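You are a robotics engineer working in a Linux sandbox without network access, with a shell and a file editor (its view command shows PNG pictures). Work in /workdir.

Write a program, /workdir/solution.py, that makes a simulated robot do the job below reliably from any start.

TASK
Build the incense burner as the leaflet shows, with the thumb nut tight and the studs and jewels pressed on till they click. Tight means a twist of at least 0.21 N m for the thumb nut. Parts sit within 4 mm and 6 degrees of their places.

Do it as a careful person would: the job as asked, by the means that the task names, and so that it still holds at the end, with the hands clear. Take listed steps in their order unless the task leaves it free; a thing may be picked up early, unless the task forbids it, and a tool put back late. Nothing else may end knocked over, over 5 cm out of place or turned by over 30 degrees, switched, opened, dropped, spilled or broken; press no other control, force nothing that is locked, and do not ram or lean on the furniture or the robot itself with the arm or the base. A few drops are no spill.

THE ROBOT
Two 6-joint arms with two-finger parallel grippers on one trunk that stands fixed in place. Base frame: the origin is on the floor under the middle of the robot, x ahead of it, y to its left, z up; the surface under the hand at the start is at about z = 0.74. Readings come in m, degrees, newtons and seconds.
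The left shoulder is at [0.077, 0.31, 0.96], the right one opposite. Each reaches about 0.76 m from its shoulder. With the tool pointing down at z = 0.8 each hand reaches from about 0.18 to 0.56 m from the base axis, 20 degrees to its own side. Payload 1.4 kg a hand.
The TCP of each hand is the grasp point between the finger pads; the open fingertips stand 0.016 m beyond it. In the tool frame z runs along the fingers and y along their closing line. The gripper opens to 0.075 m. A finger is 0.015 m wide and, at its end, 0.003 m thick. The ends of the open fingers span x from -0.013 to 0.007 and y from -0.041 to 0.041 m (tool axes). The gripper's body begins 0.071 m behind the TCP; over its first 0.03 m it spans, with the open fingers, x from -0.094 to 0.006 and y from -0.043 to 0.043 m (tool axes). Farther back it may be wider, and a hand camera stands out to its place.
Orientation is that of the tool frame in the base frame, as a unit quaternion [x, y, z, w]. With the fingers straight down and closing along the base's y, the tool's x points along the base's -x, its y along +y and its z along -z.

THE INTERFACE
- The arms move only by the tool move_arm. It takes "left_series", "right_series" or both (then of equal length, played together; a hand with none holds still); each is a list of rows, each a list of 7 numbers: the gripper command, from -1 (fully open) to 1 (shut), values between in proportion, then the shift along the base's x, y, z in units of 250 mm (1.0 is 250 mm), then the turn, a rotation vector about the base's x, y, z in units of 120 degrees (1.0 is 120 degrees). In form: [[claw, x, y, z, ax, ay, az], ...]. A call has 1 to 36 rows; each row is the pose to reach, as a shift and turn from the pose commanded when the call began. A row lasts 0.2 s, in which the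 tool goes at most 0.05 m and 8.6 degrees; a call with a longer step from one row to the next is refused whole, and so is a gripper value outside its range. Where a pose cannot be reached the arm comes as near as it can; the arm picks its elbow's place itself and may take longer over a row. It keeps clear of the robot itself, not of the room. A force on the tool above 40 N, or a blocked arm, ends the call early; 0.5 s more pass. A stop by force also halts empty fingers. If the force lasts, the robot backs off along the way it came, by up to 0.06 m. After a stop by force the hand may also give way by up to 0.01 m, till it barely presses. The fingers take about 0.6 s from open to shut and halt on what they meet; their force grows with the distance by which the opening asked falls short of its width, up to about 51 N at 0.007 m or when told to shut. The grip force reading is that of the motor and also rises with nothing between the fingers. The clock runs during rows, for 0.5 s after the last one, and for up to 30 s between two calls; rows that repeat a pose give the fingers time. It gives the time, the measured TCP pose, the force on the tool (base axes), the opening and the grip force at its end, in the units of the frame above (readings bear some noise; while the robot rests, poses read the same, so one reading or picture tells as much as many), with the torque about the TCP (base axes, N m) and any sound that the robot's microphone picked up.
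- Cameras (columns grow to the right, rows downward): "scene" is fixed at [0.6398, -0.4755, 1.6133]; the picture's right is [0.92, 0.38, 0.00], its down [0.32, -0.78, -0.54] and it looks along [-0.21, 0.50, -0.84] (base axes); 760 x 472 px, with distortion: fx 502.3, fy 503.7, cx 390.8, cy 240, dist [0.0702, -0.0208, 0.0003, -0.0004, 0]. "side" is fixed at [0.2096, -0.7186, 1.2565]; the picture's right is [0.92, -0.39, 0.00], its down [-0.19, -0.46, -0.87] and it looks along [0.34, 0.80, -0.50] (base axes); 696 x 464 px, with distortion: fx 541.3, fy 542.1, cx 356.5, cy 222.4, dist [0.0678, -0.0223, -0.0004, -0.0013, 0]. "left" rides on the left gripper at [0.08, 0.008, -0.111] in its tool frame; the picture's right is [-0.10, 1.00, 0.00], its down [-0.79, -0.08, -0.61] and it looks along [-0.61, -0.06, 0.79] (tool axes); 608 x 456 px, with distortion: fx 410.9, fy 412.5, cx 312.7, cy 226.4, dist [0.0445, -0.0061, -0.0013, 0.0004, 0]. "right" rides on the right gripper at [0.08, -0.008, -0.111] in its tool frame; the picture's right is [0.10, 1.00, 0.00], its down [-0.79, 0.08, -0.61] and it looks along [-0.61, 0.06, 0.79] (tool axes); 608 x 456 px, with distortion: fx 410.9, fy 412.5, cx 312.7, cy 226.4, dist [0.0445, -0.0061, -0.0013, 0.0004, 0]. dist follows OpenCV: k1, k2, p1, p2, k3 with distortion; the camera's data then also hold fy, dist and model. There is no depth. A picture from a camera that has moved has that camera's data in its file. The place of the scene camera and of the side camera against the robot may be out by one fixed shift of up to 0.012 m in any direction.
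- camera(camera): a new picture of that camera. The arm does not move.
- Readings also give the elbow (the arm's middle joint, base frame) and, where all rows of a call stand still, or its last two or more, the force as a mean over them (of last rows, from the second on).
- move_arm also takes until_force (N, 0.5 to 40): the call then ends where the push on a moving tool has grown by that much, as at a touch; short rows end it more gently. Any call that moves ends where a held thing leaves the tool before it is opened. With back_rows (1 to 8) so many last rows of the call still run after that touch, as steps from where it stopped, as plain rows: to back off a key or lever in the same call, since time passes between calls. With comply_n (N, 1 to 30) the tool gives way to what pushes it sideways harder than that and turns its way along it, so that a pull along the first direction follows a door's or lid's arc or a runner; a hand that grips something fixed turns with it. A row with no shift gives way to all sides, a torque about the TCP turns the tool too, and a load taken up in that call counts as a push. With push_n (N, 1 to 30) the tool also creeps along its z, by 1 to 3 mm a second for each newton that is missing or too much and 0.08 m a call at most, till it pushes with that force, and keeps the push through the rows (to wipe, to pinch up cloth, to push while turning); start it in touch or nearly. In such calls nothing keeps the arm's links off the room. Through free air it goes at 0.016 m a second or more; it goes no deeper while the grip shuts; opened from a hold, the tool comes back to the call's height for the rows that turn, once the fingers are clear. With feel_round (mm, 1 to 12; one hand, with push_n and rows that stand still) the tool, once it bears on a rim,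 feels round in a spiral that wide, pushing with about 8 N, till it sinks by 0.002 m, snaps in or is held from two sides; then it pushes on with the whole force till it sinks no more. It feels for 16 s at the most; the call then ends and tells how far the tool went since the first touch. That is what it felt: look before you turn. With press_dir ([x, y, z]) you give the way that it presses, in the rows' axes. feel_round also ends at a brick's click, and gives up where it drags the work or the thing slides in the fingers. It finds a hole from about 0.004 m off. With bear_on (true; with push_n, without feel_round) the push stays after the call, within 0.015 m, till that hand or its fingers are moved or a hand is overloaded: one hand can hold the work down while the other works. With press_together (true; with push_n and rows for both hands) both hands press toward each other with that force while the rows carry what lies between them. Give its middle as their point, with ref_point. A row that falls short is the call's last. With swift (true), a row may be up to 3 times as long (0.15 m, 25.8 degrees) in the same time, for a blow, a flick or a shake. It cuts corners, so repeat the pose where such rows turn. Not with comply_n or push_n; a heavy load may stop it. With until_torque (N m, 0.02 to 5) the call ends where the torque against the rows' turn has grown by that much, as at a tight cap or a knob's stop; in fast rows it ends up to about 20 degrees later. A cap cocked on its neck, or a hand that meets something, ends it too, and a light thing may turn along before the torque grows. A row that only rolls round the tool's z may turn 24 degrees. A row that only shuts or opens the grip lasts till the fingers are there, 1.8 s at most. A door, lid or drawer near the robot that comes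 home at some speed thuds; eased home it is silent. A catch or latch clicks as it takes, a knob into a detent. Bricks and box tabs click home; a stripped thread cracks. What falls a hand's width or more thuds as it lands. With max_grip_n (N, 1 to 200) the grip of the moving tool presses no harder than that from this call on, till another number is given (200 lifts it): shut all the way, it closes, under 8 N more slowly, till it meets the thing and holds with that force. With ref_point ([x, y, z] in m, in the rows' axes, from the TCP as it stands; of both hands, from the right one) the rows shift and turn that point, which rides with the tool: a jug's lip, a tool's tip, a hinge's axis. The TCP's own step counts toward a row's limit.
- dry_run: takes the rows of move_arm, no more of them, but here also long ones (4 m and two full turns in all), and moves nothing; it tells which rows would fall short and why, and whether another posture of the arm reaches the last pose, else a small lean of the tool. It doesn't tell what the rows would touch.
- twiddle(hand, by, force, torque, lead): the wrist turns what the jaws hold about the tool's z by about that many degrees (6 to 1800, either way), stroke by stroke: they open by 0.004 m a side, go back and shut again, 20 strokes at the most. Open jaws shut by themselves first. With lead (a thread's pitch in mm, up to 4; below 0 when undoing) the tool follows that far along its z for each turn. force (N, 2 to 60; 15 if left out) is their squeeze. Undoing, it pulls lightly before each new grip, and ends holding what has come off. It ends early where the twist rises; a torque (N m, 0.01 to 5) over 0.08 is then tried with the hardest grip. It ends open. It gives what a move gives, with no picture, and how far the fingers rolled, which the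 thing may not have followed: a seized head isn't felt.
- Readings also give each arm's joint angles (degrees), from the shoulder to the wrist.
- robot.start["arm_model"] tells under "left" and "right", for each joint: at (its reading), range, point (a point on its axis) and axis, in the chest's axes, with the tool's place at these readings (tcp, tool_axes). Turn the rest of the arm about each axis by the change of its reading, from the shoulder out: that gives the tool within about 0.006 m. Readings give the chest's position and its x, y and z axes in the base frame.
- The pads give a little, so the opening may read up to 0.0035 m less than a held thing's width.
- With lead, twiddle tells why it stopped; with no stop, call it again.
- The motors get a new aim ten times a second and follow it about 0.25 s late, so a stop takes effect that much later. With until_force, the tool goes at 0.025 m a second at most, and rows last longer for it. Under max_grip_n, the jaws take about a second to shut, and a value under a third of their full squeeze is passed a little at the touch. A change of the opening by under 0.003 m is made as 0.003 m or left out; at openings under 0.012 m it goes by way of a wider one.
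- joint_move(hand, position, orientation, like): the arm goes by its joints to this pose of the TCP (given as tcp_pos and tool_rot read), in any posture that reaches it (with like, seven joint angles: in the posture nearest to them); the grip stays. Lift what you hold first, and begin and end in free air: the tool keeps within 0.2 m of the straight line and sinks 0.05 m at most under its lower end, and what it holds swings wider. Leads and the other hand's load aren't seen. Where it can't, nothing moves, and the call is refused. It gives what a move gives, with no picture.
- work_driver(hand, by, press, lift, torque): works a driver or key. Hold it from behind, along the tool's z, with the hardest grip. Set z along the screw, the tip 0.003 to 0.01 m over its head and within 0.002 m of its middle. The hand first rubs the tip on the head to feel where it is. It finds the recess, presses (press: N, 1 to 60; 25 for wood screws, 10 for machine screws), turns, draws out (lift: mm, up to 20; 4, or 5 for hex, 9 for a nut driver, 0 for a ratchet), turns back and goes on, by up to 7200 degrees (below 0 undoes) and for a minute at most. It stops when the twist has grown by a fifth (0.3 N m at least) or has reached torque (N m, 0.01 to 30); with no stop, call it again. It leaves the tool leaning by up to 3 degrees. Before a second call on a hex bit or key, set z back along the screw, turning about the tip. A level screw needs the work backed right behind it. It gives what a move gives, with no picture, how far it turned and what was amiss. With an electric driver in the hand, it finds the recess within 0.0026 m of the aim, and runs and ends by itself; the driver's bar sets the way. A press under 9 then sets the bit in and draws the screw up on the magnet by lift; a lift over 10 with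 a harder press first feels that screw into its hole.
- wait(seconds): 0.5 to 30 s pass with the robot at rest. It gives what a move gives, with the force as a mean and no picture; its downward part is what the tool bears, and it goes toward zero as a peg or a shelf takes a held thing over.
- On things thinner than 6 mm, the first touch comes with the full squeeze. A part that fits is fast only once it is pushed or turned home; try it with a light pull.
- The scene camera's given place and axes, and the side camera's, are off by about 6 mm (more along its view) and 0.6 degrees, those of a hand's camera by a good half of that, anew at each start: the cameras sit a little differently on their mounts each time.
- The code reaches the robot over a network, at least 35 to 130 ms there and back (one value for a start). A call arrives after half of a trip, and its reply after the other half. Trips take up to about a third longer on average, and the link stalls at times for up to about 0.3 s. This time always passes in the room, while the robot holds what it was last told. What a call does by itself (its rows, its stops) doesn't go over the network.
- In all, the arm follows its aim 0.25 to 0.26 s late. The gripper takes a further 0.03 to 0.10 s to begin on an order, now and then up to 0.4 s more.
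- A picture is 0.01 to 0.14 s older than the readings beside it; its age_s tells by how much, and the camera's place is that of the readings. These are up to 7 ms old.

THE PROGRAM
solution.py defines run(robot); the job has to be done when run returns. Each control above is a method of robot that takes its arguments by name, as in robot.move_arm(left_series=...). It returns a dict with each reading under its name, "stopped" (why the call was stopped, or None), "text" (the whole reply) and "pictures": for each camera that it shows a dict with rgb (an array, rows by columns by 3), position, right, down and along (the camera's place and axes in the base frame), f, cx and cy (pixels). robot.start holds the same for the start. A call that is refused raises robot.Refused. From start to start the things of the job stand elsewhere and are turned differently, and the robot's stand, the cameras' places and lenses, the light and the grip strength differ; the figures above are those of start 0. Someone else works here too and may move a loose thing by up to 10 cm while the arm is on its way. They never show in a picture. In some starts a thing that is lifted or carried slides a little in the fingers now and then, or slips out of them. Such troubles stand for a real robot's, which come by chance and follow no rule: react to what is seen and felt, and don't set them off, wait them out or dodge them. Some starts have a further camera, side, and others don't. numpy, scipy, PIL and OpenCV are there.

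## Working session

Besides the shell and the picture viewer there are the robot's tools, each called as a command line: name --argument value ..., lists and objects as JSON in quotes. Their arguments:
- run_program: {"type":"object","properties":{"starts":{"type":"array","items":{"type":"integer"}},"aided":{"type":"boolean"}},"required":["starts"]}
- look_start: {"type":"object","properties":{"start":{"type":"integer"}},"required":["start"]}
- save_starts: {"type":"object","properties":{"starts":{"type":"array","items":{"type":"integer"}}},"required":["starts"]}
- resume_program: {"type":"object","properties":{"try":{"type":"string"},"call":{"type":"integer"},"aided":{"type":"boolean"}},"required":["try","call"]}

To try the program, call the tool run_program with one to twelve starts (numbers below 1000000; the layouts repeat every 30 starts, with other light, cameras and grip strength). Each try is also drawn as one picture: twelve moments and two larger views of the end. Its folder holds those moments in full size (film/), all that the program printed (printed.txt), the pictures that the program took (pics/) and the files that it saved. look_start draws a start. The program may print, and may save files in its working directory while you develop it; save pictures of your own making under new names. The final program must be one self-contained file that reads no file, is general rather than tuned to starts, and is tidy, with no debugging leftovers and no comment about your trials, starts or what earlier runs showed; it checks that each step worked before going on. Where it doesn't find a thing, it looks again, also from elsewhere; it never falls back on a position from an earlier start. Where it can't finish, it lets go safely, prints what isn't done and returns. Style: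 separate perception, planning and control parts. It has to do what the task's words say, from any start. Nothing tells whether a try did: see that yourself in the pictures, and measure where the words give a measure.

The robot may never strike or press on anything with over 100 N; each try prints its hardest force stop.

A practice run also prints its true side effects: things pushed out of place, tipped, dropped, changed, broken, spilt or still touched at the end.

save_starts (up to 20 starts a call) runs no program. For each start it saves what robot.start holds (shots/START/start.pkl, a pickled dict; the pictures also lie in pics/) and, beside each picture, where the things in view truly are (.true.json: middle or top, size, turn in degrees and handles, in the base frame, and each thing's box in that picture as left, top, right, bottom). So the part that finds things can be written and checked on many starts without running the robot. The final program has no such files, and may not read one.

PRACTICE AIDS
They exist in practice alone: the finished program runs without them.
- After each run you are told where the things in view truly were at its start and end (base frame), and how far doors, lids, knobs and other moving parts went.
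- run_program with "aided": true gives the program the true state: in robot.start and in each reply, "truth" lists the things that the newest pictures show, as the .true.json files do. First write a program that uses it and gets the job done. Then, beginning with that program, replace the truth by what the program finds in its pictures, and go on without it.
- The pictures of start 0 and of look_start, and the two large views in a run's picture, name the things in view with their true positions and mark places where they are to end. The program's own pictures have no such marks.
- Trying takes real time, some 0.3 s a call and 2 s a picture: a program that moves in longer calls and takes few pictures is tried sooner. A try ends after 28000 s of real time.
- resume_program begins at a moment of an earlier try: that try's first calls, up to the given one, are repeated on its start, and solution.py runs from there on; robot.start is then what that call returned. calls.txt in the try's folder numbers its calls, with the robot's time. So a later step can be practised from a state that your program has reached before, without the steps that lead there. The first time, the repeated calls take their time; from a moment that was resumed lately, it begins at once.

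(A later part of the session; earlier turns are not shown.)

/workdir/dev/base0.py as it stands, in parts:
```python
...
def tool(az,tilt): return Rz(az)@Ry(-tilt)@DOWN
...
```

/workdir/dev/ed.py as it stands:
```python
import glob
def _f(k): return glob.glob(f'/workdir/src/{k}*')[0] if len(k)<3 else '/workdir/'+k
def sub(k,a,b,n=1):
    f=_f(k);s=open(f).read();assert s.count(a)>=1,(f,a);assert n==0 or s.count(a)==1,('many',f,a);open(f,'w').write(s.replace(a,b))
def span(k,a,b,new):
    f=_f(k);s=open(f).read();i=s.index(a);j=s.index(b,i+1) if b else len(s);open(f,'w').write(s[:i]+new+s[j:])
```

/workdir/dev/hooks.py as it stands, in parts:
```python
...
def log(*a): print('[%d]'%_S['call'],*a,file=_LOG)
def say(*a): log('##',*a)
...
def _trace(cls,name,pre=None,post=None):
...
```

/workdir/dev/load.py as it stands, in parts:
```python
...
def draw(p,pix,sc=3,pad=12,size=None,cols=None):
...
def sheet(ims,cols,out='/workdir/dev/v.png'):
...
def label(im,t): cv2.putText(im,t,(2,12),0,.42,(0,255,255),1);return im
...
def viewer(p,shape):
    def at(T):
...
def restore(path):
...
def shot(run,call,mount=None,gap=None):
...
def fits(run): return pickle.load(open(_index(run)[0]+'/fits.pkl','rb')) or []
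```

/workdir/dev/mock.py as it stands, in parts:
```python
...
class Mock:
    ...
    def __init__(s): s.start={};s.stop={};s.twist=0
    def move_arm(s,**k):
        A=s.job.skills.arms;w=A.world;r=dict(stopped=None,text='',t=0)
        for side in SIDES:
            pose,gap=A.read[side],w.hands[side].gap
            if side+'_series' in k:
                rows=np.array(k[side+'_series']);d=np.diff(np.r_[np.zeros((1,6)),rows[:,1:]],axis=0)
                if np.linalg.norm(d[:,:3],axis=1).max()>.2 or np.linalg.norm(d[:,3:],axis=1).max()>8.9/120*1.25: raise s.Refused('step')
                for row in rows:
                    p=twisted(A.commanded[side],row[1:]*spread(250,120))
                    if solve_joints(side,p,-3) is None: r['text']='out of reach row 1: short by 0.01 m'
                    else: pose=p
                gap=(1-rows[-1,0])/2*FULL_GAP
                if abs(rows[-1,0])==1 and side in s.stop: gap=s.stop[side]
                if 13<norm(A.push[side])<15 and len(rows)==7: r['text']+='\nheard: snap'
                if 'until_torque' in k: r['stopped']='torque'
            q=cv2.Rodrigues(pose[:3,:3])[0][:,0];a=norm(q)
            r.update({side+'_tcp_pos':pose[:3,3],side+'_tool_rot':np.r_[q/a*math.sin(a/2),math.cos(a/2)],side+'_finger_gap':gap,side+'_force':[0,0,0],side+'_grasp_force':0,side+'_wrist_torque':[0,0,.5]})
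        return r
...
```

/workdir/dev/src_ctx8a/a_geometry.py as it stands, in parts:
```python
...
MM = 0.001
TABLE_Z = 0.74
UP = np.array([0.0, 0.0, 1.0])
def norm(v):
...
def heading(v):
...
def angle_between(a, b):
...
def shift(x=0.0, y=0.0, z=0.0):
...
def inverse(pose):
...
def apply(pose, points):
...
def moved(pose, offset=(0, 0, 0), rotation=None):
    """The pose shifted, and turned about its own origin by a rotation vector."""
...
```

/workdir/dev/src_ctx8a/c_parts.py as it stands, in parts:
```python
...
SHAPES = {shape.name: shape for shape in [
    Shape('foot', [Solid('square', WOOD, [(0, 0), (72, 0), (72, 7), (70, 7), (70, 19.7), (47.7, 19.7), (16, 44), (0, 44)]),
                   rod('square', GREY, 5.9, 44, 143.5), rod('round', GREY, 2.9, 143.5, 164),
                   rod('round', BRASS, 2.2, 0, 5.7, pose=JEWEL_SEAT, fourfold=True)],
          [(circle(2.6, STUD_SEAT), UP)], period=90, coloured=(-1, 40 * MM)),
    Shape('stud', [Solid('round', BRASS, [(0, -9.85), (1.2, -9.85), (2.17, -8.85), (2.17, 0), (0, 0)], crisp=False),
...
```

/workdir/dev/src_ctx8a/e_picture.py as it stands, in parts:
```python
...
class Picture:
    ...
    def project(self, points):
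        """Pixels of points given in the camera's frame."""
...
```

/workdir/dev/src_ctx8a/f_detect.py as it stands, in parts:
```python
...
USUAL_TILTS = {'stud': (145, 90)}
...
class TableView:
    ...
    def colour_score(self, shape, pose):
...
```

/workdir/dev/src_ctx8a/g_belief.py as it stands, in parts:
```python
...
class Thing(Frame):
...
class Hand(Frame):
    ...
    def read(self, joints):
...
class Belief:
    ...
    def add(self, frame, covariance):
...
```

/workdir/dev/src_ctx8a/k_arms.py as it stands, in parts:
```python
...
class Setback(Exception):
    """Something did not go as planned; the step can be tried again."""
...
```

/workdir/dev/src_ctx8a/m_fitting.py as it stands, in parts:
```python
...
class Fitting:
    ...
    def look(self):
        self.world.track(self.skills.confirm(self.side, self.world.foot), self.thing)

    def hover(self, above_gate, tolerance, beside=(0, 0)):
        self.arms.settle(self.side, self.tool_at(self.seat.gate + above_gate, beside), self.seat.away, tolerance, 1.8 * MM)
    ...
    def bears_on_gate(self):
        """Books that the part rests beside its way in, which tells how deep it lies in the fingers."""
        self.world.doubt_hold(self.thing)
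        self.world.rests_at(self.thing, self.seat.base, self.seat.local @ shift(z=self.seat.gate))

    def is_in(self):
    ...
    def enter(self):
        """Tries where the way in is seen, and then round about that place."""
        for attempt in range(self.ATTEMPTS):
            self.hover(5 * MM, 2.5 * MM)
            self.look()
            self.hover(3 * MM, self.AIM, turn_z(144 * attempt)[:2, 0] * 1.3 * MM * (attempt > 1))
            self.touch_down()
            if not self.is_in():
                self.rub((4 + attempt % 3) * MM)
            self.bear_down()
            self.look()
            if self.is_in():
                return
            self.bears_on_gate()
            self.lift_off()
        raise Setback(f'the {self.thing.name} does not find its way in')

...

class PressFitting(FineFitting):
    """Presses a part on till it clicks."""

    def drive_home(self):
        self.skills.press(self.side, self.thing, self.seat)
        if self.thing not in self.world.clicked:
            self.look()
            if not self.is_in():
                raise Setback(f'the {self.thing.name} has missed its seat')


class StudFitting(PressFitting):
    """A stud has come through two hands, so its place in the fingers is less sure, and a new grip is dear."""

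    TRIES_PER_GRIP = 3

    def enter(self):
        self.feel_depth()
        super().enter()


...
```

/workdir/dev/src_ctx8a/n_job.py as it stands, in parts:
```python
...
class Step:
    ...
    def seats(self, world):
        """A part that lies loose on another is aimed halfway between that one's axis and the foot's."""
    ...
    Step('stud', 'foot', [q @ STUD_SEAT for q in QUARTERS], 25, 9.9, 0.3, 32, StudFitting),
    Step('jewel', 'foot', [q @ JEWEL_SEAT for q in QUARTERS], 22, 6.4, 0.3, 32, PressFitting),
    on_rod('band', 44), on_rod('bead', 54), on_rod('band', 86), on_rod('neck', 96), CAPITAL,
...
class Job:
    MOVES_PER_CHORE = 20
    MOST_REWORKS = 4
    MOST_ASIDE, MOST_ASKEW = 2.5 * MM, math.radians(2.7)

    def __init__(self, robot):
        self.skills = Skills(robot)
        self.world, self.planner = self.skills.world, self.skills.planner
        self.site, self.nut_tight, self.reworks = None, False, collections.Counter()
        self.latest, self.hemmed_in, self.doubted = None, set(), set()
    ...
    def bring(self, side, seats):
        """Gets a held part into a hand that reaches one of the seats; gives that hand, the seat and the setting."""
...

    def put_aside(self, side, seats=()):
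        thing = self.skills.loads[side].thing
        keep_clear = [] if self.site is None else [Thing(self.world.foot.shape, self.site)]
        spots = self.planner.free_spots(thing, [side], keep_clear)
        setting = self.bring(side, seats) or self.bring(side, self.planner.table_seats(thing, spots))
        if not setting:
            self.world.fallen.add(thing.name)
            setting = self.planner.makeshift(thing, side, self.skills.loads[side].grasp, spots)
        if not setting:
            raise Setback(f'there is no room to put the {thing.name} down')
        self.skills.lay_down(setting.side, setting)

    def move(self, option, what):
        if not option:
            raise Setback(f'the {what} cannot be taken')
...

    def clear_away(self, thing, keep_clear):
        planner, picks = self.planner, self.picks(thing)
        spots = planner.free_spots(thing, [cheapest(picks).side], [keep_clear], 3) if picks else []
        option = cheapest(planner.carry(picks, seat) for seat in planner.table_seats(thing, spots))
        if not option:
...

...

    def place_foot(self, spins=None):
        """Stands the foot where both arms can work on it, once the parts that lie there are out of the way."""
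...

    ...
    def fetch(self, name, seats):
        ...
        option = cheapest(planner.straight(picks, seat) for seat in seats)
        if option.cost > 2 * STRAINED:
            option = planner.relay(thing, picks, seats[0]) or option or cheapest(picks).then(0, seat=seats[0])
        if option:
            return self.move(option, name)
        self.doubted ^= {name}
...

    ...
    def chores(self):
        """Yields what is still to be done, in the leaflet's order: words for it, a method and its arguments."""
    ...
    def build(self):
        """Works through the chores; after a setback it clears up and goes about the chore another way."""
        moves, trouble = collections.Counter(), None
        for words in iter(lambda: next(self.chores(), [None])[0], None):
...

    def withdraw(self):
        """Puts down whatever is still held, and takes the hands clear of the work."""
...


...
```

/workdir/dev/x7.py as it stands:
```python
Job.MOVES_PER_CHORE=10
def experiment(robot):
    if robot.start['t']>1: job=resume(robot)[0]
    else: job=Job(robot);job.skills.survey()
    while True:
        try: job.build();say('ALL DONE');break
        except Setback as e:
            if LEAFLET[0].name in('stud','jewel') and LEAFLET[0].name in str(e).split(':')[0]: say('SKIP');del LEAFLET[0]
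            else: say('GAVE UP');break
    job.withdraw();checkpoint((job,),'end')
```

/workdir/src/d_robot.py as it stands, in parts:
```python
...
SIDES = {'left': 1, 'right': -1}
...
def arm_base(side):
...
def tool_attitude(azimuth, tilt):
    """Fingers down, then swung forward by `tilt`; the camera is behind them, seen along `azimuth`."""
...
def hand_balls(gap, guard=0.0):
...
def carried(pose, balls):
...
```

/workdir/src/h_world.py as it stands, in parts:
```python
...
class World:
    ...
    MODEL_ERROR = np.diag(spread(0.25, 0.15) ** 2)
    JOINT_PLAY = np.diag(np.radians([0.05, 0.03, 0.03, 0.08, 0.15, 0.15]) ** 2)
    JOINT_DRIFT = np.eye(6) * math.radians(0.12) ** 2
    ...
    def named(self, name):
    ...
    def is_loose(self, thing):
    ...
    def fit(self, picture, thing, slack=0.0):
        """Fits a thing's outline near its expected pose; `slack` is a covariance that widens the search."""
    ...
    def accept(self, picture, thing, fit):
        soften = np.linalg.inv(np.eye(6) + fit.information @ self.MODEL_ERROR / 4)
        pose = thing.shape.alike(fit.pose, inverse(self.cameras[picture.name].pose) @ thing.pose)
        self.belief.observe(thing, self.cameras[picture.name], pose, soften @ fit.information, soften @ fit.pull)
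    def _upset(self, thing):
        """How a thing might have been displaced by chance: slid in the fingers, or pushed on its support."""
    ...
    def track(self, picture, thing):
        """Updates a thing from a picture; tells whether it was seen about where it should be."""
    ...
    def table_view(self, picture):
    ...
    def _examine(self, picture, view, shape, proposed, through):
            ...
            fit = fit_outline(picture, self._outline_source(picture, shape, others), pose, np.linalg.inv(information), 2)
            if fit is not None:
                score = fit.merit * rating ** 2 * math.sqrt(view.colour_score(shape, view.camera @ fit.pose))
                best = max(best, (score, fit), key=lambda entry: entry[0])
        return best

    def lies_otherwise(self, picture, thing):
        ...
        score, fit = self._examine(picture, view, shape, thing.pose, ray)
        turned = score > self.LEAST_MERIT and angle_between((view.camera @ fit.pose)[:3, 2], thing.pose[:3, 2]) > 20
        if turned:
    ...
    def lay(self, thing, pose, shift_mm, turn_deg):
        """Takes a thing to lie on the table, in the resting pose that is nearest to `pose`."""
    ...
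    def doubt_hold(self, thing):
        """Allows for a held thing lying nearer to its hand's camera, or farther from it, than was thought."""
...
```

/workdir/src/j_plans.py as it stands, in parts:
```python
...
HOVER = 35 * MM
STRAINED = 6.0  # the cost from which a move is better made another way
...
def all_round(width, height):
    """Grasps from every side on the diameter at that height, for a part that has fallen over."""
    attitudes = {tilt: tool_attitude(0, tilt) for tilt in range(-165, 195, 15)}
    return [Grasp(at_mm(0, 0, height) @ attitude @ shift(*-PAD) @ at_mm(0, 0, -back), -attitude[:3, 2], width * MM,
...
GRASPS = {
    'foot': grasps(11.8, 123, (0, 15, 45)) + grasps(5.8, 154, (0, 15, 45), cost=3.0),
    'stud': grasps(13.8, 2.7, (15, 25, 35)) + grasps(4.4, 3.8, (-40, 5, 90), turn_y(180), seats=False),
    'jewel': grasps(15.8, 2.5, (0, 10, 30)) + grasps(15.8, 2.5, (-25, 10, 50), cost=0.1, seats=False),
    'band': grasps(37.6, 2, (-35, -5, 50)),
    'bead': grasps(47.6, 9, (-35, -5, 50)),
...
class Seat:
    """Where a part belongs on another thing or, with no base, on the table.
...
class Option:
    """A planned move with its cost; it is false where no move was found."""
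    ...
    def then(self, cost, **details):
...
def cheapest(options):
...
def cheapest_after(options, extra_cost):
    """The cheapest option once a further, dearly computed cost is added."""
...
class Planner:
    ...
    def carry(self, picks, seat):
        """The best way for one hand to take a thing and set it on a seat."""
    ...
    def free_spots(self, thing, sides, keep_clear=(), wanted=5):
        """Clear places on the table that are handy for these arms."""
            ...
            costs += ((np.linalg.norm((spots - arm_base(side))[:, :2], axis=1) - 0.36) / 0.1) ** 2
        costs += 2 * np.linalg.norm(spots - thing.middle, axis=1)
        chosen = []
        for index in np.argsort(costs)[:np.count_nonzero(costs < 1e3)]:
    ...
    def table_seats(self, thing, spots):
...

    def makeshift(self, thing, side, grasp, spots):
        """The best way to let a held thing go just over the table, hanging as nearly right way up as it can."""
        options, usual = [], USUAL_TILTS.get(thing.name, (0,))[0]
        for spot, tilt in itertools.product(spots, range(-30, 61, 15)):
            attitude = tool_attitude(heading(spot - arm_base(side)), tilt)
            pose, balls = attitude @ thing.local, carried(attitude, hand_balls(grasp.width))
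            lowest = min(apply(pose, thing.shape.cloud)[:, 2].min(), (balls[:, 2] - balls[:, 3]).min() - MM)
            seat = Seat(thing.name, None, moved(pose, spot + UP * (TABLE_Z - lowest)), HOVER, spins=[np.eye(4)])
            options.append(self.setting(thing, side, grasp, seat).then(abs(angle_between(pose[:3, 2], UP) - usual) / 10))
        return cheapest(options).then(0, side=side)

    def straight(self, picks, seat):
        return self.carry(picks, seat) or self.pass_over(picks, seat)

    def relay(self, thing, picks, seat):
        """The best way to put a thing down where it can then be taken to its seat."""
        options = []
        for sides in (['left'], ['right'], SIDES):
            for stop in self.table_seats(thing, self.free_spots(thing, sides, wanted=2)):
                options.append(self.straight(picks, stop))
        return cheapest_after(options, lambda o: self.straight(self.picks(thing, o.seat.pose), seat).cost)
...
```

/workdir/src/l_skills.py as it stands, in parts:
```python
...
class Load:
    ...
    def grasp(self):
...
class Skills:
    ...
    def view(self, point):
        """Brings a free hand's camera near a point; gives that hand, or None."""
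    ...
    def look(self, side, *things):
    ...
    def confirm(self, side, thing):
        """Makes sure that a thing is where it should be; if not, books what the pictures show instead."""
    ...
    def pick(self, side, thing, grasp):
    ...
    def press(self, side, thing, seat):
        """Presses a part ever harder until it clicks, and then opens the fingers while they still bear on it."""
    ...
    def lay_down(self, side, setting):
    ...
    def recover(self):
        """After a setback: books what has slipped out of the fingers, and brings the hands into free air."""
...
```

```bash
cd /workdir && cat dev/load.py; python - <<'E'
import json,glob
f=sorted(glob.glob('/workdir/shots/*/pics/*scene.true.json'))[0]
for t in json.load(open(f)) if isinstance(json.load(open(f)),list) else json.load(open(f)).get('things',[]): print({k:v for k,v in t.items() if k in('name','size','turn')})
E
sed -n 140,255p src/e_picture.py
```

```text
import glob,pickle,time,sys
for f in sorted(glob.glob('/workdir/src/*.py')): exec(compile(open(f).read(),f,'exec'))
np.set_printoptions(precision=2,suppress=True,linewidth=200)
def entries(run):
    for t,c,r,l in pickle.load(open(f'/workdir/runs/{run}/log.pkl','rb')):
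        p=Picture(c,r['pictures'][c]);p.raw=r['pictures'][c]['rgb'];p.tag=t;p.l=l;p.run=run
        if c in SIDES:
            p.tool=pose_from_reading(l[c+'_tcp_pos'],l[c+'_tool_rot']);p.q=joints_from_reading(c,l[c+'_joint angles'])
            p.mask_fingers(inverse(p.tool)@p.nominal,l[c+'_finger_gap'])
        yield p
def draw(p,pix,sc=3,pad=12,size=None,cols=None):
    lo=np.maximum(pix.min(0)-pad,0).astype(int);hi=np.minimum(pix.max(0)+pad,[p.width,p.height]).astype(int)
    if size: sc=size/max(hi-lo)
    im=(255*(np.clip(p.rgb[lo[1]:hi[1],lo[0]:hi[0],::-1],0,255)/255.)**.65).astype(np.uint8)
    im=cv2.resize(im,None,fx=sc,fy=sc,interpolation=cv2.INTER_CUBIC)
    for i,u in enumerate((pix-lo+.5)*sc-.5): cv2.circle(im,(int(u[0]*16),int(u[1]*16)),14,(0,255,0) if cols is None or cols[i] else (0,0,255),-1,cv2.LINE_AA,4)
    return im
def sheet(ims,cols,out='/workdir/dev/v.png'):
    h=max(i.shape[0] for i in ims); w=max(i.shape[1] for i in ims)
    ims=[cv2.copyMakeBorder(i,0,h-i.shape[0],0,w-i.shape[1],0) for i in ims]
    while len(ims)%cols: ims.append(np.zeros_like(ims[0]))
    cv2.imwrite(out,np.vstack([np.hstack(ims[i:i+cols]) for i in range(0,len(ims),cols)]))
def label(im,t): cv2.putText(im,t,(2,12),0,.42,(0,255,255),1);return im
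RUNS6=['006_start%d'%s for s in (0,1,3,7,9,17,21,44)]
exec(open('/workdir/dev/dims.py').read())
def viewer(p,shape):
    def at(T):
        m=shape.outline(inverse(T)[:3,3]);k=p.shows(apply(T,m[0]));return [c[k] for c in m]
    return at
def true_pose(t):
    n=NAMES[t['name']];c=t['centre']
    return shift(c[0],c[1],c[2]-t['size'][2]/2 if abs(c[2]-t['size'][2]/2-.74)>.002 else .74)@turn_z(t['yaw'])
def cam_prior(p,cam,T,sd=spread(4,2.5),own=spread(1,1)):
    L=lever(T[:3,3]-p.tool[:3,3]);C=L@np.diag(sd**2)@L.T+np.diag(own**2);A=twist_axes(cam[:3,:3].T);return A@C@A.T
def restore(path):
    class U(pickle.Unpickler):
        def persistent_load(s,i): return SHAPES[i[1]] if i[0]=='shape' else None if i[0]=='robot' else globals()[i[1]]
    return U(open(glob.glob(path)[0],'rb')).load()[0]
import json,functools
@functools.cache
def _index(run):
    d=glob.glob('/workdir/runs/'+run.replace('s','_start') if '_' not in run else '/workdir/runs/'+run)[0]
    calls=[int(l.split()[0]) for l in open(d+'/calls.txt') if 'camera' in l]
    fs=[f for f in sorted(glob.glob(d+'/pics/*.png'),key=lambda f:int(os.path.basename(f).split('_')[0])) if not os.path.basename(f).startswith('000')]
    return d,dict(zip(calls[::-1],fs[::-1]))
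def shot(run,call,mount=None,gap=None):
    f=_index(run)[1][call] if call else None;j=json.load(open(f[:-4]+'.json'));j['rgb']=cv2.imread(f)[...,::-1].copy()
    p=Picture(f[:-4].split('_')[-1],j);p.call=call
    if mount is not None: p.mask_fingers(mount,gap)
    return p
def fits(run): return pickle.load(open(_index(run)[0]+'/fits.pkl','rb')) or []
{'name': 'burner foot', 'size': [0.144, 0.144, 0.164]}
{'name': 'brass band', 'size': [0.038, 0.036, 0.01]}
{'name': 'turned bead', 'size': [0.048, 0.046, 0.032]}
{'name': 'brass band', 'size': [0.038, 0.036, 0.01]}
{'name': 'flared neck', 'size': [0.056, 0.053, 0.024]}
{'name': 'square capital', 'size': [0.084, 0.084, 0.026]}
{'name': 'thick washer', 'size': [0.026, 0.025, 0.006]}
{'name': 'burner body', 'size': [0.087, 0.087, 0.1]}
{'name': 'brass liner', 'size': [0.088, 0.088, 0.036]}
{'name': 'iron grate', 'size': [0.042, 0.042, 0.021]}
{'name': 'pierced lid', 'size': [0.061, 0.061, 0.053]}
{'name': 'thumb nut', 'size': [0.029, 0.029, 0.015]}
{'name': 'brass corner stud', 'size': [0.014, 0.014, 0.022]}
{'name': 'red jewel', 'size': [0.016, 0.015, 0.012]}
{'name': 'brass corner stud', 'size': [0.014, 0.014, 0.022]}
{'name': 'red jewel', 'size': [0.016, 0.015, 0.012]}
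            away = np.append(twist_between(prior, self.pose), 0)
            step = np.append(np.zeros(6), swelling)
            share = min(1.0, self.INDEPENDENT_POINTS / (weights.sum() + 1e-6)) / self.PIXEL_NOISE ** 2
            for scale in (reach / 2, reach / 3, reach / 4):
                misses = offsets - jacobian @ step
                trust = share * weights / (1 + (misses / scale) ** 2)
                normal, pull = jacobian.T @ (jacobian * trust[:, None]), jacobian.T @ (offsets * trust)
                step = np.linalg.solve(normal + stiffness, pull - stiffness @ away)
            self.pose, swelling = twisted(self.pose, step[:6]), step[6]
        self.misses, self.weights = offsets - jacobian @ step, weights
        self.support = float(np.mean(weights * np.exp(-0.5 * (self.misses / 0.9) ** 2)))
        coupling = normal[:6, 6] / (normal[6, 6] + stiffness[6, 6])
        self.information = normal[:6, :6] - np.outer(coupling, normal[6, :6])
        self.pull = pull[:6] - coupling * pull[6] - self.information @ step[:6]
        away = twist_between(prior, self.pose)
        self.surprise = math.sqrt(away @ stiffness[:6, :6] @ away)
        self.merit = self.support - 0.003 * self.surprise ** 2


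def edge_maps(picture, low, high, tolerance):
    """For eight edge directions, how well a patch of the picture shows such an edge near each pixel."""
    patch = picture.rgb[low[1]:high[1], low[0]:high[0]]
    hue = unit(patch + 2).astype(np.float32)
    slopes = [cv2.Sobel(patch, cv2.CV_32F, *order, scale=0.25) for order in ((1, 0), (0, 1))]
    lighter = [np.einsum('ijk,ijk->ij', s, hue) for s in slopes]
    scale = (cv2.blur(patch, (9, 9)).mean(2) + 30) ** 2
    xx, xy, yy = ((12 * np.einsum('ijk,ijk->ij', slopes[i], slopes[j]) - 11 * lighter[i] * lighter[j]) / scale
                  for i, j in ((0, 0), (0, 1), (1, 1)))
    power = np.sqrt((xx - yy) ** 2 + 4 * xy ** 2) + 1e-9
    clear = power / (power + 0.15 ** 2)
    window = np.ones((2 * int(tolerance / 2) + 1,) * 2, np.uint8)
    maps = np.zeros((8, patch.shape[0] + 2, patch.shape[1] + 2), np.float32)
    for k in range(8):
        agreement = ((xx - yy) * math.cos(k * math.pi / 4) + 2 * xy * math.sin(k * math.pi / 4)) / power
        near = cv2.dilate(clear * np.maximum(agreement, 0) ** 3, window)
        maps[k, 1:-1, 1:-1] = cv2.GaussianBlur(near, (0, 0), 0.5 * tolerance)
    return maps


def search_outline(picture, model, pose, covariance, wanted=3, sigmas=3.0):
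    """Poses, within the prior's spread, at which the model's outline lies best on edges."""
    picked = np.linspace(0, len(model[0]) - 1, min(len(model[0]), 90)).astype(int)
    points, tangents, outward = (column[picked] for column in model)
    outline = Outline(picture, pose, points, tangents, outward)
    root = np.linalg.cholesky(covariance)
    flow = np.stack([picture.project(apply(twisted(pose, 0.01 * twist), points)) - outline.pixels
                     for twist in root.T], -1) / 0.01
    _, singular, basis = np.linalg.svd(flow.mean(0))
    sliding, bending = basis[:2], basis[2:]
    _, amplitude, mix = np.linalg.svd((flow @ bending.T).reshape(-1, 4) / math.sqrt(len(points)), False)
    bending = mix @ bending

    def lattice(sizes, cell):
        axes = [np.arange(-int(sigmas * s / cell), int(sigmas * s / cell) + 1) * cell / max(s, 1e-9) for s in sizes]
        nodes = np.stack(np.meshgrid(*axes), -1).reshape(-1, len(sizes))
        return nodes[np.linalg.norm(nodes, axis=1) <= sigmas]

    tolerance = 1.5
    while True:
        slides, bends = lattice(singular, tolerance) @ sliding, lattice(amplitude, 1.3 * tolerance) @ bending
        if len(slides) * len(bends) < 15000:
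            break
        tolerance *= 1.25
    shifts, shapes = slides @ flow.mean(0).T, outline.pixels + np.einsum('njk,bk->bnj', flow, bends)
    limit = np.array([picture.width, picture.height])
    low = np.clip(shapes.min((0, 1)) + shifts.min(0) - 4, 0, limit - 4).astype(int)
    high = np.clip(shapes.max((0, 1)) + shifts.max(0) + 5, low + 4, limit).astype(int)
    maps = edge_maps(picture, low, high, tolerance)
    bins = np.round(np.arctan2(outline.normals[:, 1], outline.normals[:, 0]) * 8 / math.pi).astype(int) % 8
    scores = np.empty((len(bends), len(slides)))
    for i, pixels in enumerate(shapes):
        cells = np.clip(pixels + shifts[:, None] - low + 1.5, 0, high - low + 1).astype(int)
        scores[i] = maps[bins, cells[..., 1], cells[..., 0]].mean(1)
    scores -= 0.004 * ((bends ** 2).sum(1)[:, None] + (slides ** 2).sum(1))
    found, top = [], scores.max()
    while len(found) < wanted and scores.max() > max(0.75 * top, 0.05):
        i, j = np.unravel_index(scores.argmax(), scores.shape)
        found.append(twisted(pose, root @ (bends[i] + slides[j])))
        alike = np.sqrt(((shapes - shapes[i]) ** 2).sum(2).mean(1)) < 2.2 * tolerance
        scores[np.ix_(alike, np.linalg.norm(shifts - shifts[j], axis=1) < 2.2 * tolerance)] = -1
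    return found


def fit_outline(picture, outline_at, pose, covariance, rounds=3):
    """The best fit of a model near a prior pose, or None if too little of it is in view."""
    best, centre, region = None, pose, covariance
    for _ in range(rounds):
        model = outline_at(centre)
        starts = search_outline(picture, model, centre, region) if len(model[0]) >= 12 else []
        fits = [Fit(picture, outline_at, start, pose, covariance) for start in starts]
        fit = max((f for f in fits if f.support > 0), key=lambda f: f.merit, default=None)
        if fit is None or (best is not None and fit.merit < best.merit + 0.015):
            break
        best, centre = fit, fit.pose
        slopes = fit.outline.jacobian[:, :6]
        region = np.linalg.inv(np.linalg.inv(covariance) + slopes.T @ slopes / len(slopes) / 1.2 ** 2)
    return best


def find_mount(shots, nominal):
    """A hand camera's place in the tool's frame, from pictures of the fingers at known gaps."""
    def finger_edges(gap):
        corners = FINGER_OUTLINE[0 if gap > 0.05 else 2:] + [0, gap / 2, 0]
        lines = [along_polyline(corners * [1, sign, 1], 2.8 * MM) for sign in (-1, 1)]
        points, tangents = (np.concatenate(column) for column in zip(*lines))
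        return lambda pose: (points, tangents, 0 * points)

    pose = inverse(nominal)
    covariance = lever(pose[:3, 3]) @ np.diag(spread([3, 2.5, 4], 0.25) ** 2) @ lever(pose[:3, 3]).T
    for picture, gap in shots:
        fit = fit_outline(picture, finger_edges(gap), pose, covariance)
        if fit is not None and fit.support > 0.45:
            pose, covariance = fit.pose, np.linalg.inv(np.linalg.inv(covariance) + fit.information)
    return inverse(pose)
```

```bash
cd /workdir && cat > dev/t23.py <<'E'
# overlay the believed pose of a thing: t23.py name run:call,call
import sys
exec(open('/workdir/dev/load.py').read())
name=sys.argv[1];ims=[]
for a in sys.argv[2:]:
    run,cs=a.split(':');F=fits(run)
    for c in map(int,cs.split(',')):
        f=[f for f in F if f[0]==c and f[2]==name][0]
        p=shot(run,c,f[5],f[6]);T=f[3];m=viewer(p,SHAPES[name])(T)
        ims.append(label(draw(p,p.project(apply(T,m[0])),size=520)[::-1,::-1].copy(),f'{run} {c} d={norm(T[:3,3])/MM:.1f} {f[4]:.2f}'))
sheet(ims,3)
E
python dev/t23.py lid 033s179:1060,1067,1083,1088,1090,1099
```

```text
(no output)
```

View /workdir/dev/v.png

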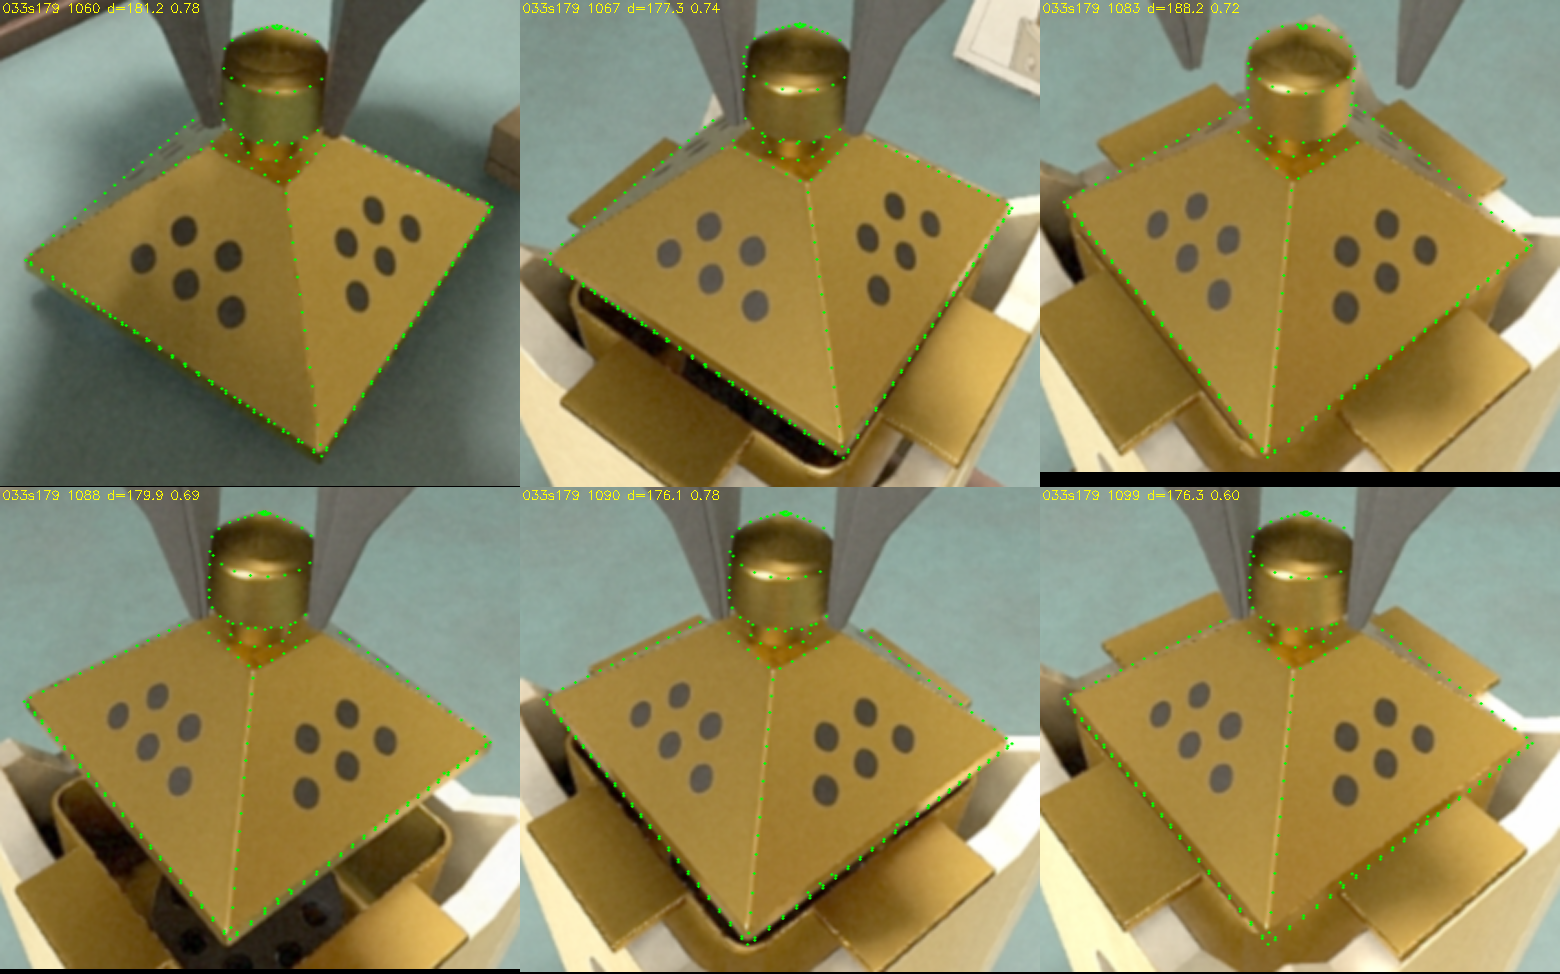

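```bash
cd /workdir && cat > dev/t24.py <<'E'
import glob,re,sys,numpy as np
for name in ('body','liner','grate','lid'):
  for run in sys.argv[1:]:
    out=[]
    for f in sorted(glob.glob(f'/workdir/runs/{run}_*/log.txt')):
        m=re.findall(r'DONE %s \[([^\]]*)\]'%name,open(f).read())
        if m: out.append('/'.join('%.1f'%np.hypot(*np.array(x.split(),float)[:2]) for x in m))
    print(name,run,' '.join(out))
E
python dev/t24.py 029 030 033
```

```text
body 029 0.9 1.1 0.8 0.0 1.1 1.0 0.7 0.5
body 030 0.9 1.1 2.9/0.6 1.1 1.1
body 033 0.8 1.5 1.2 1.2 0.5 1.6 1.6 3.2/1.3
liner 029 0.6 0.6 0.1 0.4 1.8 0.5 1.9 0.8
liner 030 1.3 1.3 0.7 0.6 1.3
liner 033 1.0 0.7 0.8 1.5 1.3 0.9 0.9 1.4
grate 029 0.9 0.8 0.7 0.6 1.2 0.9 2.1 1.1
grate 030 0.9 1.1 0.8 0.6 1.9
grate 033 0.9 2.0 1.8 0.7 0.9 0.4 0.8 1.8
lid 029 2.6 2.5 1.1 2.0 2.9/1.3 1.1 0.8 1.2
lid 030 3.4/3.1/1.3 1.5/1.1 2.2/1.6 3.3/0.9 3.5/1.6
lid 033 3.1/3.1/0.9 4.4/1.0 4.5/2.8/1.2 1.7 0.5 1.3 3.6/1.3 3.3/2.9/3.0/4.2/3.8
```

```bash
cd /workdir && cat > /tmp/t.py <<'E'
exec(open('/workdir/dev/load.py').read())
F=fits('033s158');prev=None
for c in (300,304,309,314,319,324,329):
    job=restore('/workdir/runs/033_start158/cp/%04d*'%c)[0];w=job.world
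    t=[t for t in w.named('stud') if w.is_loose(t)][0];now=t.pose
    if prev is not None:
        side=shot('033s158',c).name;p=shot('033s158',c,w.cameras[side].local,w.hands[side].gap)
        a=w.fit(p,t,w._upset(t));w.lay(t,prev,3,5);b=w.fit(p,t,w._upset(t));v=w.table_view(p)
        print(c,side,'new %.2f n%d col %.2f'%(a.merit,a.count,v.colour_score(t.shape,v.camera@a.pose)),'old %.2f n%d col %.2f'%(b.merit,b.count,v.colour_score(t.shape,v.camera@b.pose)))
    prev=now
E
python /tmp/t.py; sed -n '/def likely_lies/,$p' src/f_detect.py
```

```text
304 left new 0.86 n121 col 0.69 old 0.76 n173 col 0.75
309 right new 0.84 n151 col 0.78 old 0.47 n142 col 0.15
314 left new 0.84 n121 col 0.66 old 0.78 n172 col 0.69
319 right new 0.81 n151 col 0.83 old 0.50 n139 col 0.18
324 left new 0.86 n117 col 0.67 old 0.80 n168 col 0.71
329 right new 0.82 n151 col 0.84 old 0.48 n140 col 0.23
    def likely_lies(self, shape, tilts, ray):
        """The distinct resting poses, each with its rating and its ray, whose silhouettes best fill a patch of colour."""
        pixel, distance = self.picture.project(ray), norm(self.ground(ray) - self.camera[:3, 3])
        half = int(1.7 * self.picture.focal[0] * shape.size / distance) + 2
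        slack, width = half // 3, 2 * half + 1
        patch = np.stack(np.meshgrid(*[np.arange(-half - slack, half + slack + 1)] * 2), -1) + pixel.round()
        likeness = self.picture.lookup(self.likeness, patch) * self.picture.lookup(self.open, patch)[..., None]
        stands_out = likeness[..., [solid.colour for solid in shape.solids]].max(-1) - likeness[..., TABLE]
        found, kept = [], []
        for rest in (resting(shape, tilt, yaw) for tilt in tilts if tilt % 180 for yaw in range(0, 360, 15)):
            mask = self.silhouette(shape, moved(rest, self.places(shape, rest, ray)), pixel - half, (width, width))
            sums = cv2.matchTemplate(stands_out.astype(np.float32), mask.astype(np.float32), cv2.TM_CCORR)
            _, filled, _, place = cv2.minMaxLoc(sums)
            found.append((filled, rest, self.picture.rays(pixel.round() + place - slack)))
        found.sort(key=lambda entry: -entry[0])
        for filled, rest, through in found:
            if filled > 0.9 * found[0][0] and all(angle_between(rest[:3, 2], other[1][:3, 2]) > 30 for other in kept):
                kept.append((filled / found[0][0], rest, through))
        return kept[:4]

    def bare(self, points):
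        """Which points lie where the picture shows nothing but table."""
        local = apply(inverse(self.camera), points)
        clear = self.open & (self.likeness[..., TABLE] > 0.6)
        return self.picture.shows(local) & self.picture.lookup(clear, self.picture.project(local))

    def cover(self, shape, pose):
        """Takes a part that has been recognised out of the search."""
        self.open &= cv2.dilate(self.silhouette(shape, pose, 0, self.open.shape), np.ones((5, 5), np.uint8)) == 0
```

```bash
cd /workdir && PYTHONPATH=dev python - <<'E'
from ed import *
# perception
sub('h','''        soften = np.linalg.inv(np.eye(6) + fit.information @ self.MODEL_ERROR / 4)
''','''        """Takes a fit in. How large a held thing looks tells less about its distance than the grasp does."""
        doubt = np.append(fit.pose[:3, 3], np.zeros(3)) * self.SIZE_ERROR * isinstance(thing.parent, Hand)
        soften = np.linalg.inv(np.eye(6) + fit.information @ (self.MODEL_ERROR / 4 + np.outer(doubt, doubt)))
''')
sub('h','''    JOINT_PLAY =''','''    SIZE_ERROR = 0.03
    JOINT_PLAY =''')
sub('h','''            if fit is not None:
                score = fit.merit * rating ** 2 * math.sqrt(view.colour_score(shape, view.camera @ fit.pose))
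                best = max(best, (score, fit), key=lambda entry: entry[0])
''','''            best = max(best, (view.score(shape, fit) * rating ** 2, fit), key=lambda entry: entry[0])
''')
sub('h','''        turned = score > self.LEAST_MERIT and angle_between(''','''        least = max(self.LEAST_MERIT, 1.25 * view.score(shape, self.fit(picture, thing)))
        turned = score > least and angle_between(''')
sub('f','''    def bare(self, points):''','''    def score(self, shape, fit):
        """How well a fit agrees with both the edges and the colours."""
        return 0.0 if fit is None else fit.merit * math.sqrt(self.colour_score(shape, self.camera @ fit.pose))

    def bare(self, points):''')
# fitting
sub('m','''        self.world.track(self.skills.confirm(self.side, self.world.foot), self.thing)

    def hover''','''        return self.world.track(self.skills.confirm(self.side, self.world.foot), self.thing)

    def hover''')
sub('m','''        self.world.doubt_hold(self.thing)
        self.look()
''','''        self.look()
''')
span('m','class PressFitting','class StudFitting','''class PressFitting(FineFitting):
    """Presses a part on till it clicks."""

    def is_in(self):
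        return self.thing in self.world.clicked or super().is_in()

    def drive_home(self):
        self.skills.press(self.side, self.thing, self.seat)
        if self.thing not in self.world.clicked and not (self.look() and self.is_in() and self.aside < 2.5 * MM):
            raise Setback(f'the {self.thing.name} has missed its seat')


class JewelFitting(PressFitting):
    """A jewel's bore drops well over its peg; one that is only a little lower hangs on the peg's edge."""

    LEAST_DEPTH = 3.1 * MM


''')
sub('n',"22, 6.4, 0.3, 32, PressFitting)","22, 6.4, 0.3, 32, JewelFitting)")
# planning
sub('j',"for tilt in range(-165, 195, 15)}","for tilt in range(-165, 195, 5)}")
sub('j','''        costs += 2 * np.linalg.norm(spots - thing.middle, axis=1)
''','''        costs += 2 * np.linalg.norm(spots - thing.middle, axis=1) + (np.maximum(0.32 - spots[:, 0], 0) / 0.05) ** 2
''')
span('j','    def makeshift','    def straight','''    def makeshift(self, thing, side, grasp, spots):
        """The best way to let a thing go just over the table, hanging as nearly right way up as it can."""
        options, usual = [], USUAL_TILTS.get(thing.name, (0,))[0]
        for spot, tilt in itertools.product(spots, (-35, -25, -10, 10, 25, 40, 45, 50)):
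            attitude = tool_attitude(heading(spot - arm_base(side)), tilt)
            pose, balls = attitude @ inverse(grasp.tool), carried(attitude, hand_balls(grasp.width))
            lowest = min(apply(pose, thing.shape.cloud)[:, 2].min(), (balls[:, 2] - balls[:, 3]).min() - MM)
            seat = Seat(thing.name, None, moved(pose, spot + UP * (TABLE_Z - lowest)), HOVER, spins=[np.eye(4)])
            options.append(Option(abs(angle_between(pose[:3, 2], UP) - usual) / 6, seat=seat))
        return cheapest_after(options, lambda o: self.setting(thing, side, grasp, o.seat).cost)

    def righting(self, thing, picks):
        """The best way to turn a fallen thing as far toward its usual lie as one move can."""
        spots = {side: self.free_spots(thing, [side], wanted=2) for side in SIDES}
        stops = [(pick, self.makeshift(thing, pick.side, pick.grasp, spots[pick.side])) for pick in picks]
        return cheapest(pick.then(stop.cost, seat=stop.seat) for pick, stop in stops if stop)

''')
sub('j',"self.free_spots(thing, sides, wanted=2)):\n                options","self.free_spots(thing, sides, wanted=3)):\n                options")
# job
span('n','    def put_aside','    def move','''    def put_aside(self, side, seats=()):
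        load, planner = self.skills.loads[side], self.planner
        keep_clear = [] if self.site is None else [Thing(self.world.foot.shape, self.site)]
        spots = planner.free_spots(load.thing, [side], keep_clear)
        setting = self.bring(side, seats) or self.bring(side, planner.table_seats(load.thing, spots))
        if not setting:
            stop = planner.makeshift(load.thing, side, load.grasp, spots)
            setting = stop and self.bring(side, [stop.seat])
            self.world.fallen.add(load.thing.name)
        if not setting:
            raise Setback(f'there is no room to put the {load.thing.name} down')
        self.skills.lay_down(setting.side, setting)

''')
span('n','    def clear_away','    def place_foot','''    def clear_away(self, thing, *keep_clear):
        planner, picks = self.planner, self.picks(thing)
        spots = planner.free_spots(thing, [cheapest(picks).side], keep_clear, 3) if picks else []
        option = cheapest(planner.carry(picks, seat) for seat in planner.table_seats(thing, spots))
        if not option:
            self.hemmed_in.add(thing)
        self.move(option, thing.name)

    def make_room(self, thing):
        """Moves away whatever lies nearest to a part that no hand gets at."""
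        self.hemmed_in.add(thing)
        gaps = {other: norm((other.middle - thing.middle)[:2]) - other.shape.size for other in self.world.things
                if other.parent is None and other.name in GRASPS and other not in self.hemmed_in}
        if min(gaps.values(), default=math.inf) > 0.15:
            raise Setback(f'no hand gets at the {thing.name}')
        nearest = min(gaps, key=gaps.get)
        if nearest is self.world.foot:
            self.place_foot()
        else:
            self.clear_away(nearest, Thing(nearest.shape, nearest.pose), Thing(self.world.foot.shape, shift(*thing.middle)))

''')
sub('n','''        if option.cost > 2 * STRAINED:
            option = planner.relay(thing, picks, seats[0]) or option or cheapest(picks).then(0, seat=seats[0])
''','''        if option.cost > 2 * STRAINED:
            option = cheapest([option, planner.relay(thing, picks, seats[0]).then(-STRAINED / 2)])
        option = option or planner.righting(thing, picks)
''')
span('n','        moves, trouble = collections','    def withdraw','''        moves, setbacks, trouble = collections.Counter(), collections.Counter(), 'it takes too many moves'
        for words in iter(lambda: next(self.chores(), [None])[0], None):
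            if moves[words] == self.MOVES_PER_CHORE:
                raise Setback(f'could not {words}: {trouble}')
            self.planner.unrest = min(0.1 * moves[words] + 0.4 * setbacks[words], 4.0)
            moves[words] += 1
            try:
                self.skills.recover()
                for _, method, arguments in itertools.islice(self.chores(), 1):
                    method(*arguments)
            except Setback as setback:
                setbacks[words] += 1
                trouble = setback

''')
sub('n',"MOVES_PER_CHORE = 20","MOVES_PER_CHORE = 30")
E
sed -i 's/^Job.MOVES_PER_CHORE=10/Job.MOVES_PER_CHORE=20/' dev/x7.py
python dev/t21.py stud '033_start174/cp/0294*' '033_start158/cp/03[05][02]*'; ls runs/033_start176/cp | tail -8
```

```text
0294_stud_t447.7.pkl front 0.73 ['stud']
   [ 661. -135.  746.] tilt 90 head 177 ev 5 [(78, 'liner'), (157, 'grate')] [('r', 2.2, 14), ('r', 3.0, 14), ('r', 3.1, 14), ('r', 3.7, 14)] straight inf relay inf
0300_stud_t456.4.pkl front 0.64 ['stud']
   [ 354. -164.  746.] tilt 90 head -98 ev 4 [(11, 'strip'), (93, 'lid')] [('r', 4.7, 14), ('r', 4.8, 14), ('r', 4.8, 14), ('r', 4.9, 14)] straight inf relay 11.2
0352_stud_t597.0.pkl front 0.64 ['stud']
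   [240. -20. 749.] tilt 145 head -0 ev 6 [(31, 'strip'), (74, 'jewel')] [('r', 9.4, 4), ('r', 13.0, 4)] straight 14.9 relay 20.6
0538_jewel_t785.0.pkl
0547_jewel_t808.1.pkl
0564_jewel_t836.0.pkl
0566_jewel_t838.6.pkl
0590_jewel_t867.1.pkl
0592_jewel_t871.7.pkl
0611_jewel_t892.9.pkl
0622_end_t908.6.pkl
```

```bash
cd /workdir && PYTHONPATH=dev python - <<'E'
from ed import *
sub('j','''        """The best way to turn a fallen thing as far toward its usual lie as one move can."""
''','''        """The pick with which one move can turn a fallen thing farthest toward its usual lie."""
''')
sub('j','''        stops = [(pick, self.makeshift(thing, pick.side, pick.grasp, spots[pick.side])) for pick in picks]
        return cheapest(pick.then(stop.cost, seat=stop.seat) for pick, stop in stops if stop)
''','''        return cheapest_after(picks, lambda p: self.makeshift(thing, p.side, p.grasp, spots[p.side]).cost)
''')
sub('n',"option or planner.righting(thing, picks)","option or planner.righting(thing, picks).then(0, seat=seats[0])")
E
cat >> dev/hooks.py <<'E'

_trace(Skills,'lay_down',lambda s,side,st:say('lay',s.loads[side].thing.name,side,(st.tool[:3,3]/MM).round(),'lie %.0f'%angle_between((st.tool@s.loads[side].thing.local)[:3,2],UP)))
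E
(python dev/mock.py 'runs/033_start176/cp/0566*' & python dev/mock.py 'runs/033_start174/cp/0274*'; wait); grep "##" /tmp/mock/033_start176.txt | head -8; grep "##" /tmp/mock/033_start174.txt | head -12; cat dev/sb.py
```

```text
033_start176 FAIL could not fit 1 more jewel: the jewel does not find its way in calls 2555 cpu 16 moves 30 {' the jewel does not find its way in': 28, ' could not fit 1 more jewel: the jewel does not fi': 1}
033_start174 FAIL could not fit 4 more jewel: the jewel does not find its way in calls 2452 cpu 35 moves 33 {' the jewel does not find its way in': 30, ' could not fit 4 more jewel: the jewel does not fi': 1}
[566] ## move jewel left cost 20.3 tilt 0 [364. 292. 746.] to [354.  78. 771.]
[571] ## lay jewel left [400. 420. 756.] lie 100
[578] ## move jewel left cost 6.1 tilt 0 [409. 423. 747.] to [354.  78. 771.]
[583] ## lay jewel left [380. 480. 756.] lie 25
[589] ## move jewel left cost 0.8 tilt 5 [387. 484. 746.] to [354.  78. 771.]
[594] ## fit jewel left cost 0.6 tilt 5 [-22.  29. 126.   1. -33.  -6.]
[652] ## SETBACK the jewel does not find its way in
[653] ## lay jewel left [359. 320. 760.] lie 0
[274] ## search room for stud
[274] ## move body right cost 0.3 tilt 25 [588. -84. 789.] to [ 540. -400.  740.]
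[279] ## lay body right [ 535. -362.  827.] lie 0
[285] ## move stud right cost 10.3 tilt 0 [ 661. -134.  746.] to [310.   5. 760.]
[290] ## pass cost 3.5 [328. 161. 952.]
[301] ## lay stud left [310. -79. 770.] lie 145
[308] ## move stud left cost 6.1 tilt 15 [320. -80. 749.] to [310.   5. 760.]
[313] ## pass cost 4.9 [493. -85. 979.]
[325] ## fit stud right cost 0.8 tilt 35 [ 45.  29. 123.   4.  23. -40.]
[345] ## DONE stud [-0.   0.1 -0.   0.   0.   0. ] clicked cpu 7
[345] ## move jewel left cost 0.6 tilt 10 [461. 279. 746.] to [368.  97. 771.]
[351] ## fit jewel left cost 0.6 tilt 10 [-16.  30. 125.   4. -34. -11.]
import sys,glob,re,itertools
for d in sorted(glob.glob('/workdir/runs/%s*/log.txt'%sys.argv[1])):
    ev=[]
    for l in open(d):
        m=re.match(r'\[(\d+)\] +(## (SETBACK|SKIP|GAVE|CRASH|ALL|search|press again|survey|SQUARED|refit)(.*)|TEXT.*?(heard: [a-z, ]*))',l)
        if not m or 'torque grew' in l or (m[5] and m[5]=='heard: snap'): continue
        ev.append((int(m[1]),(m[5] or (m[3].replace('SETBACK','')+m[4])).strip().replace('the ','')[:400 if 'CRASH' in l else 75]))
    out=[]
    for k,g in itertools.groupby(ev,key=lambda e:e[1]):
        g=list(g);out.append('%d %s%s'%(g[0][0],k,' x%d'%len(g) if len(g)>1 else ''))
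    print('==',d.split('/')[-2],' | '.join(out[:int(sys.argv[2]) if len(sys.argv)>2 else 16]))
```

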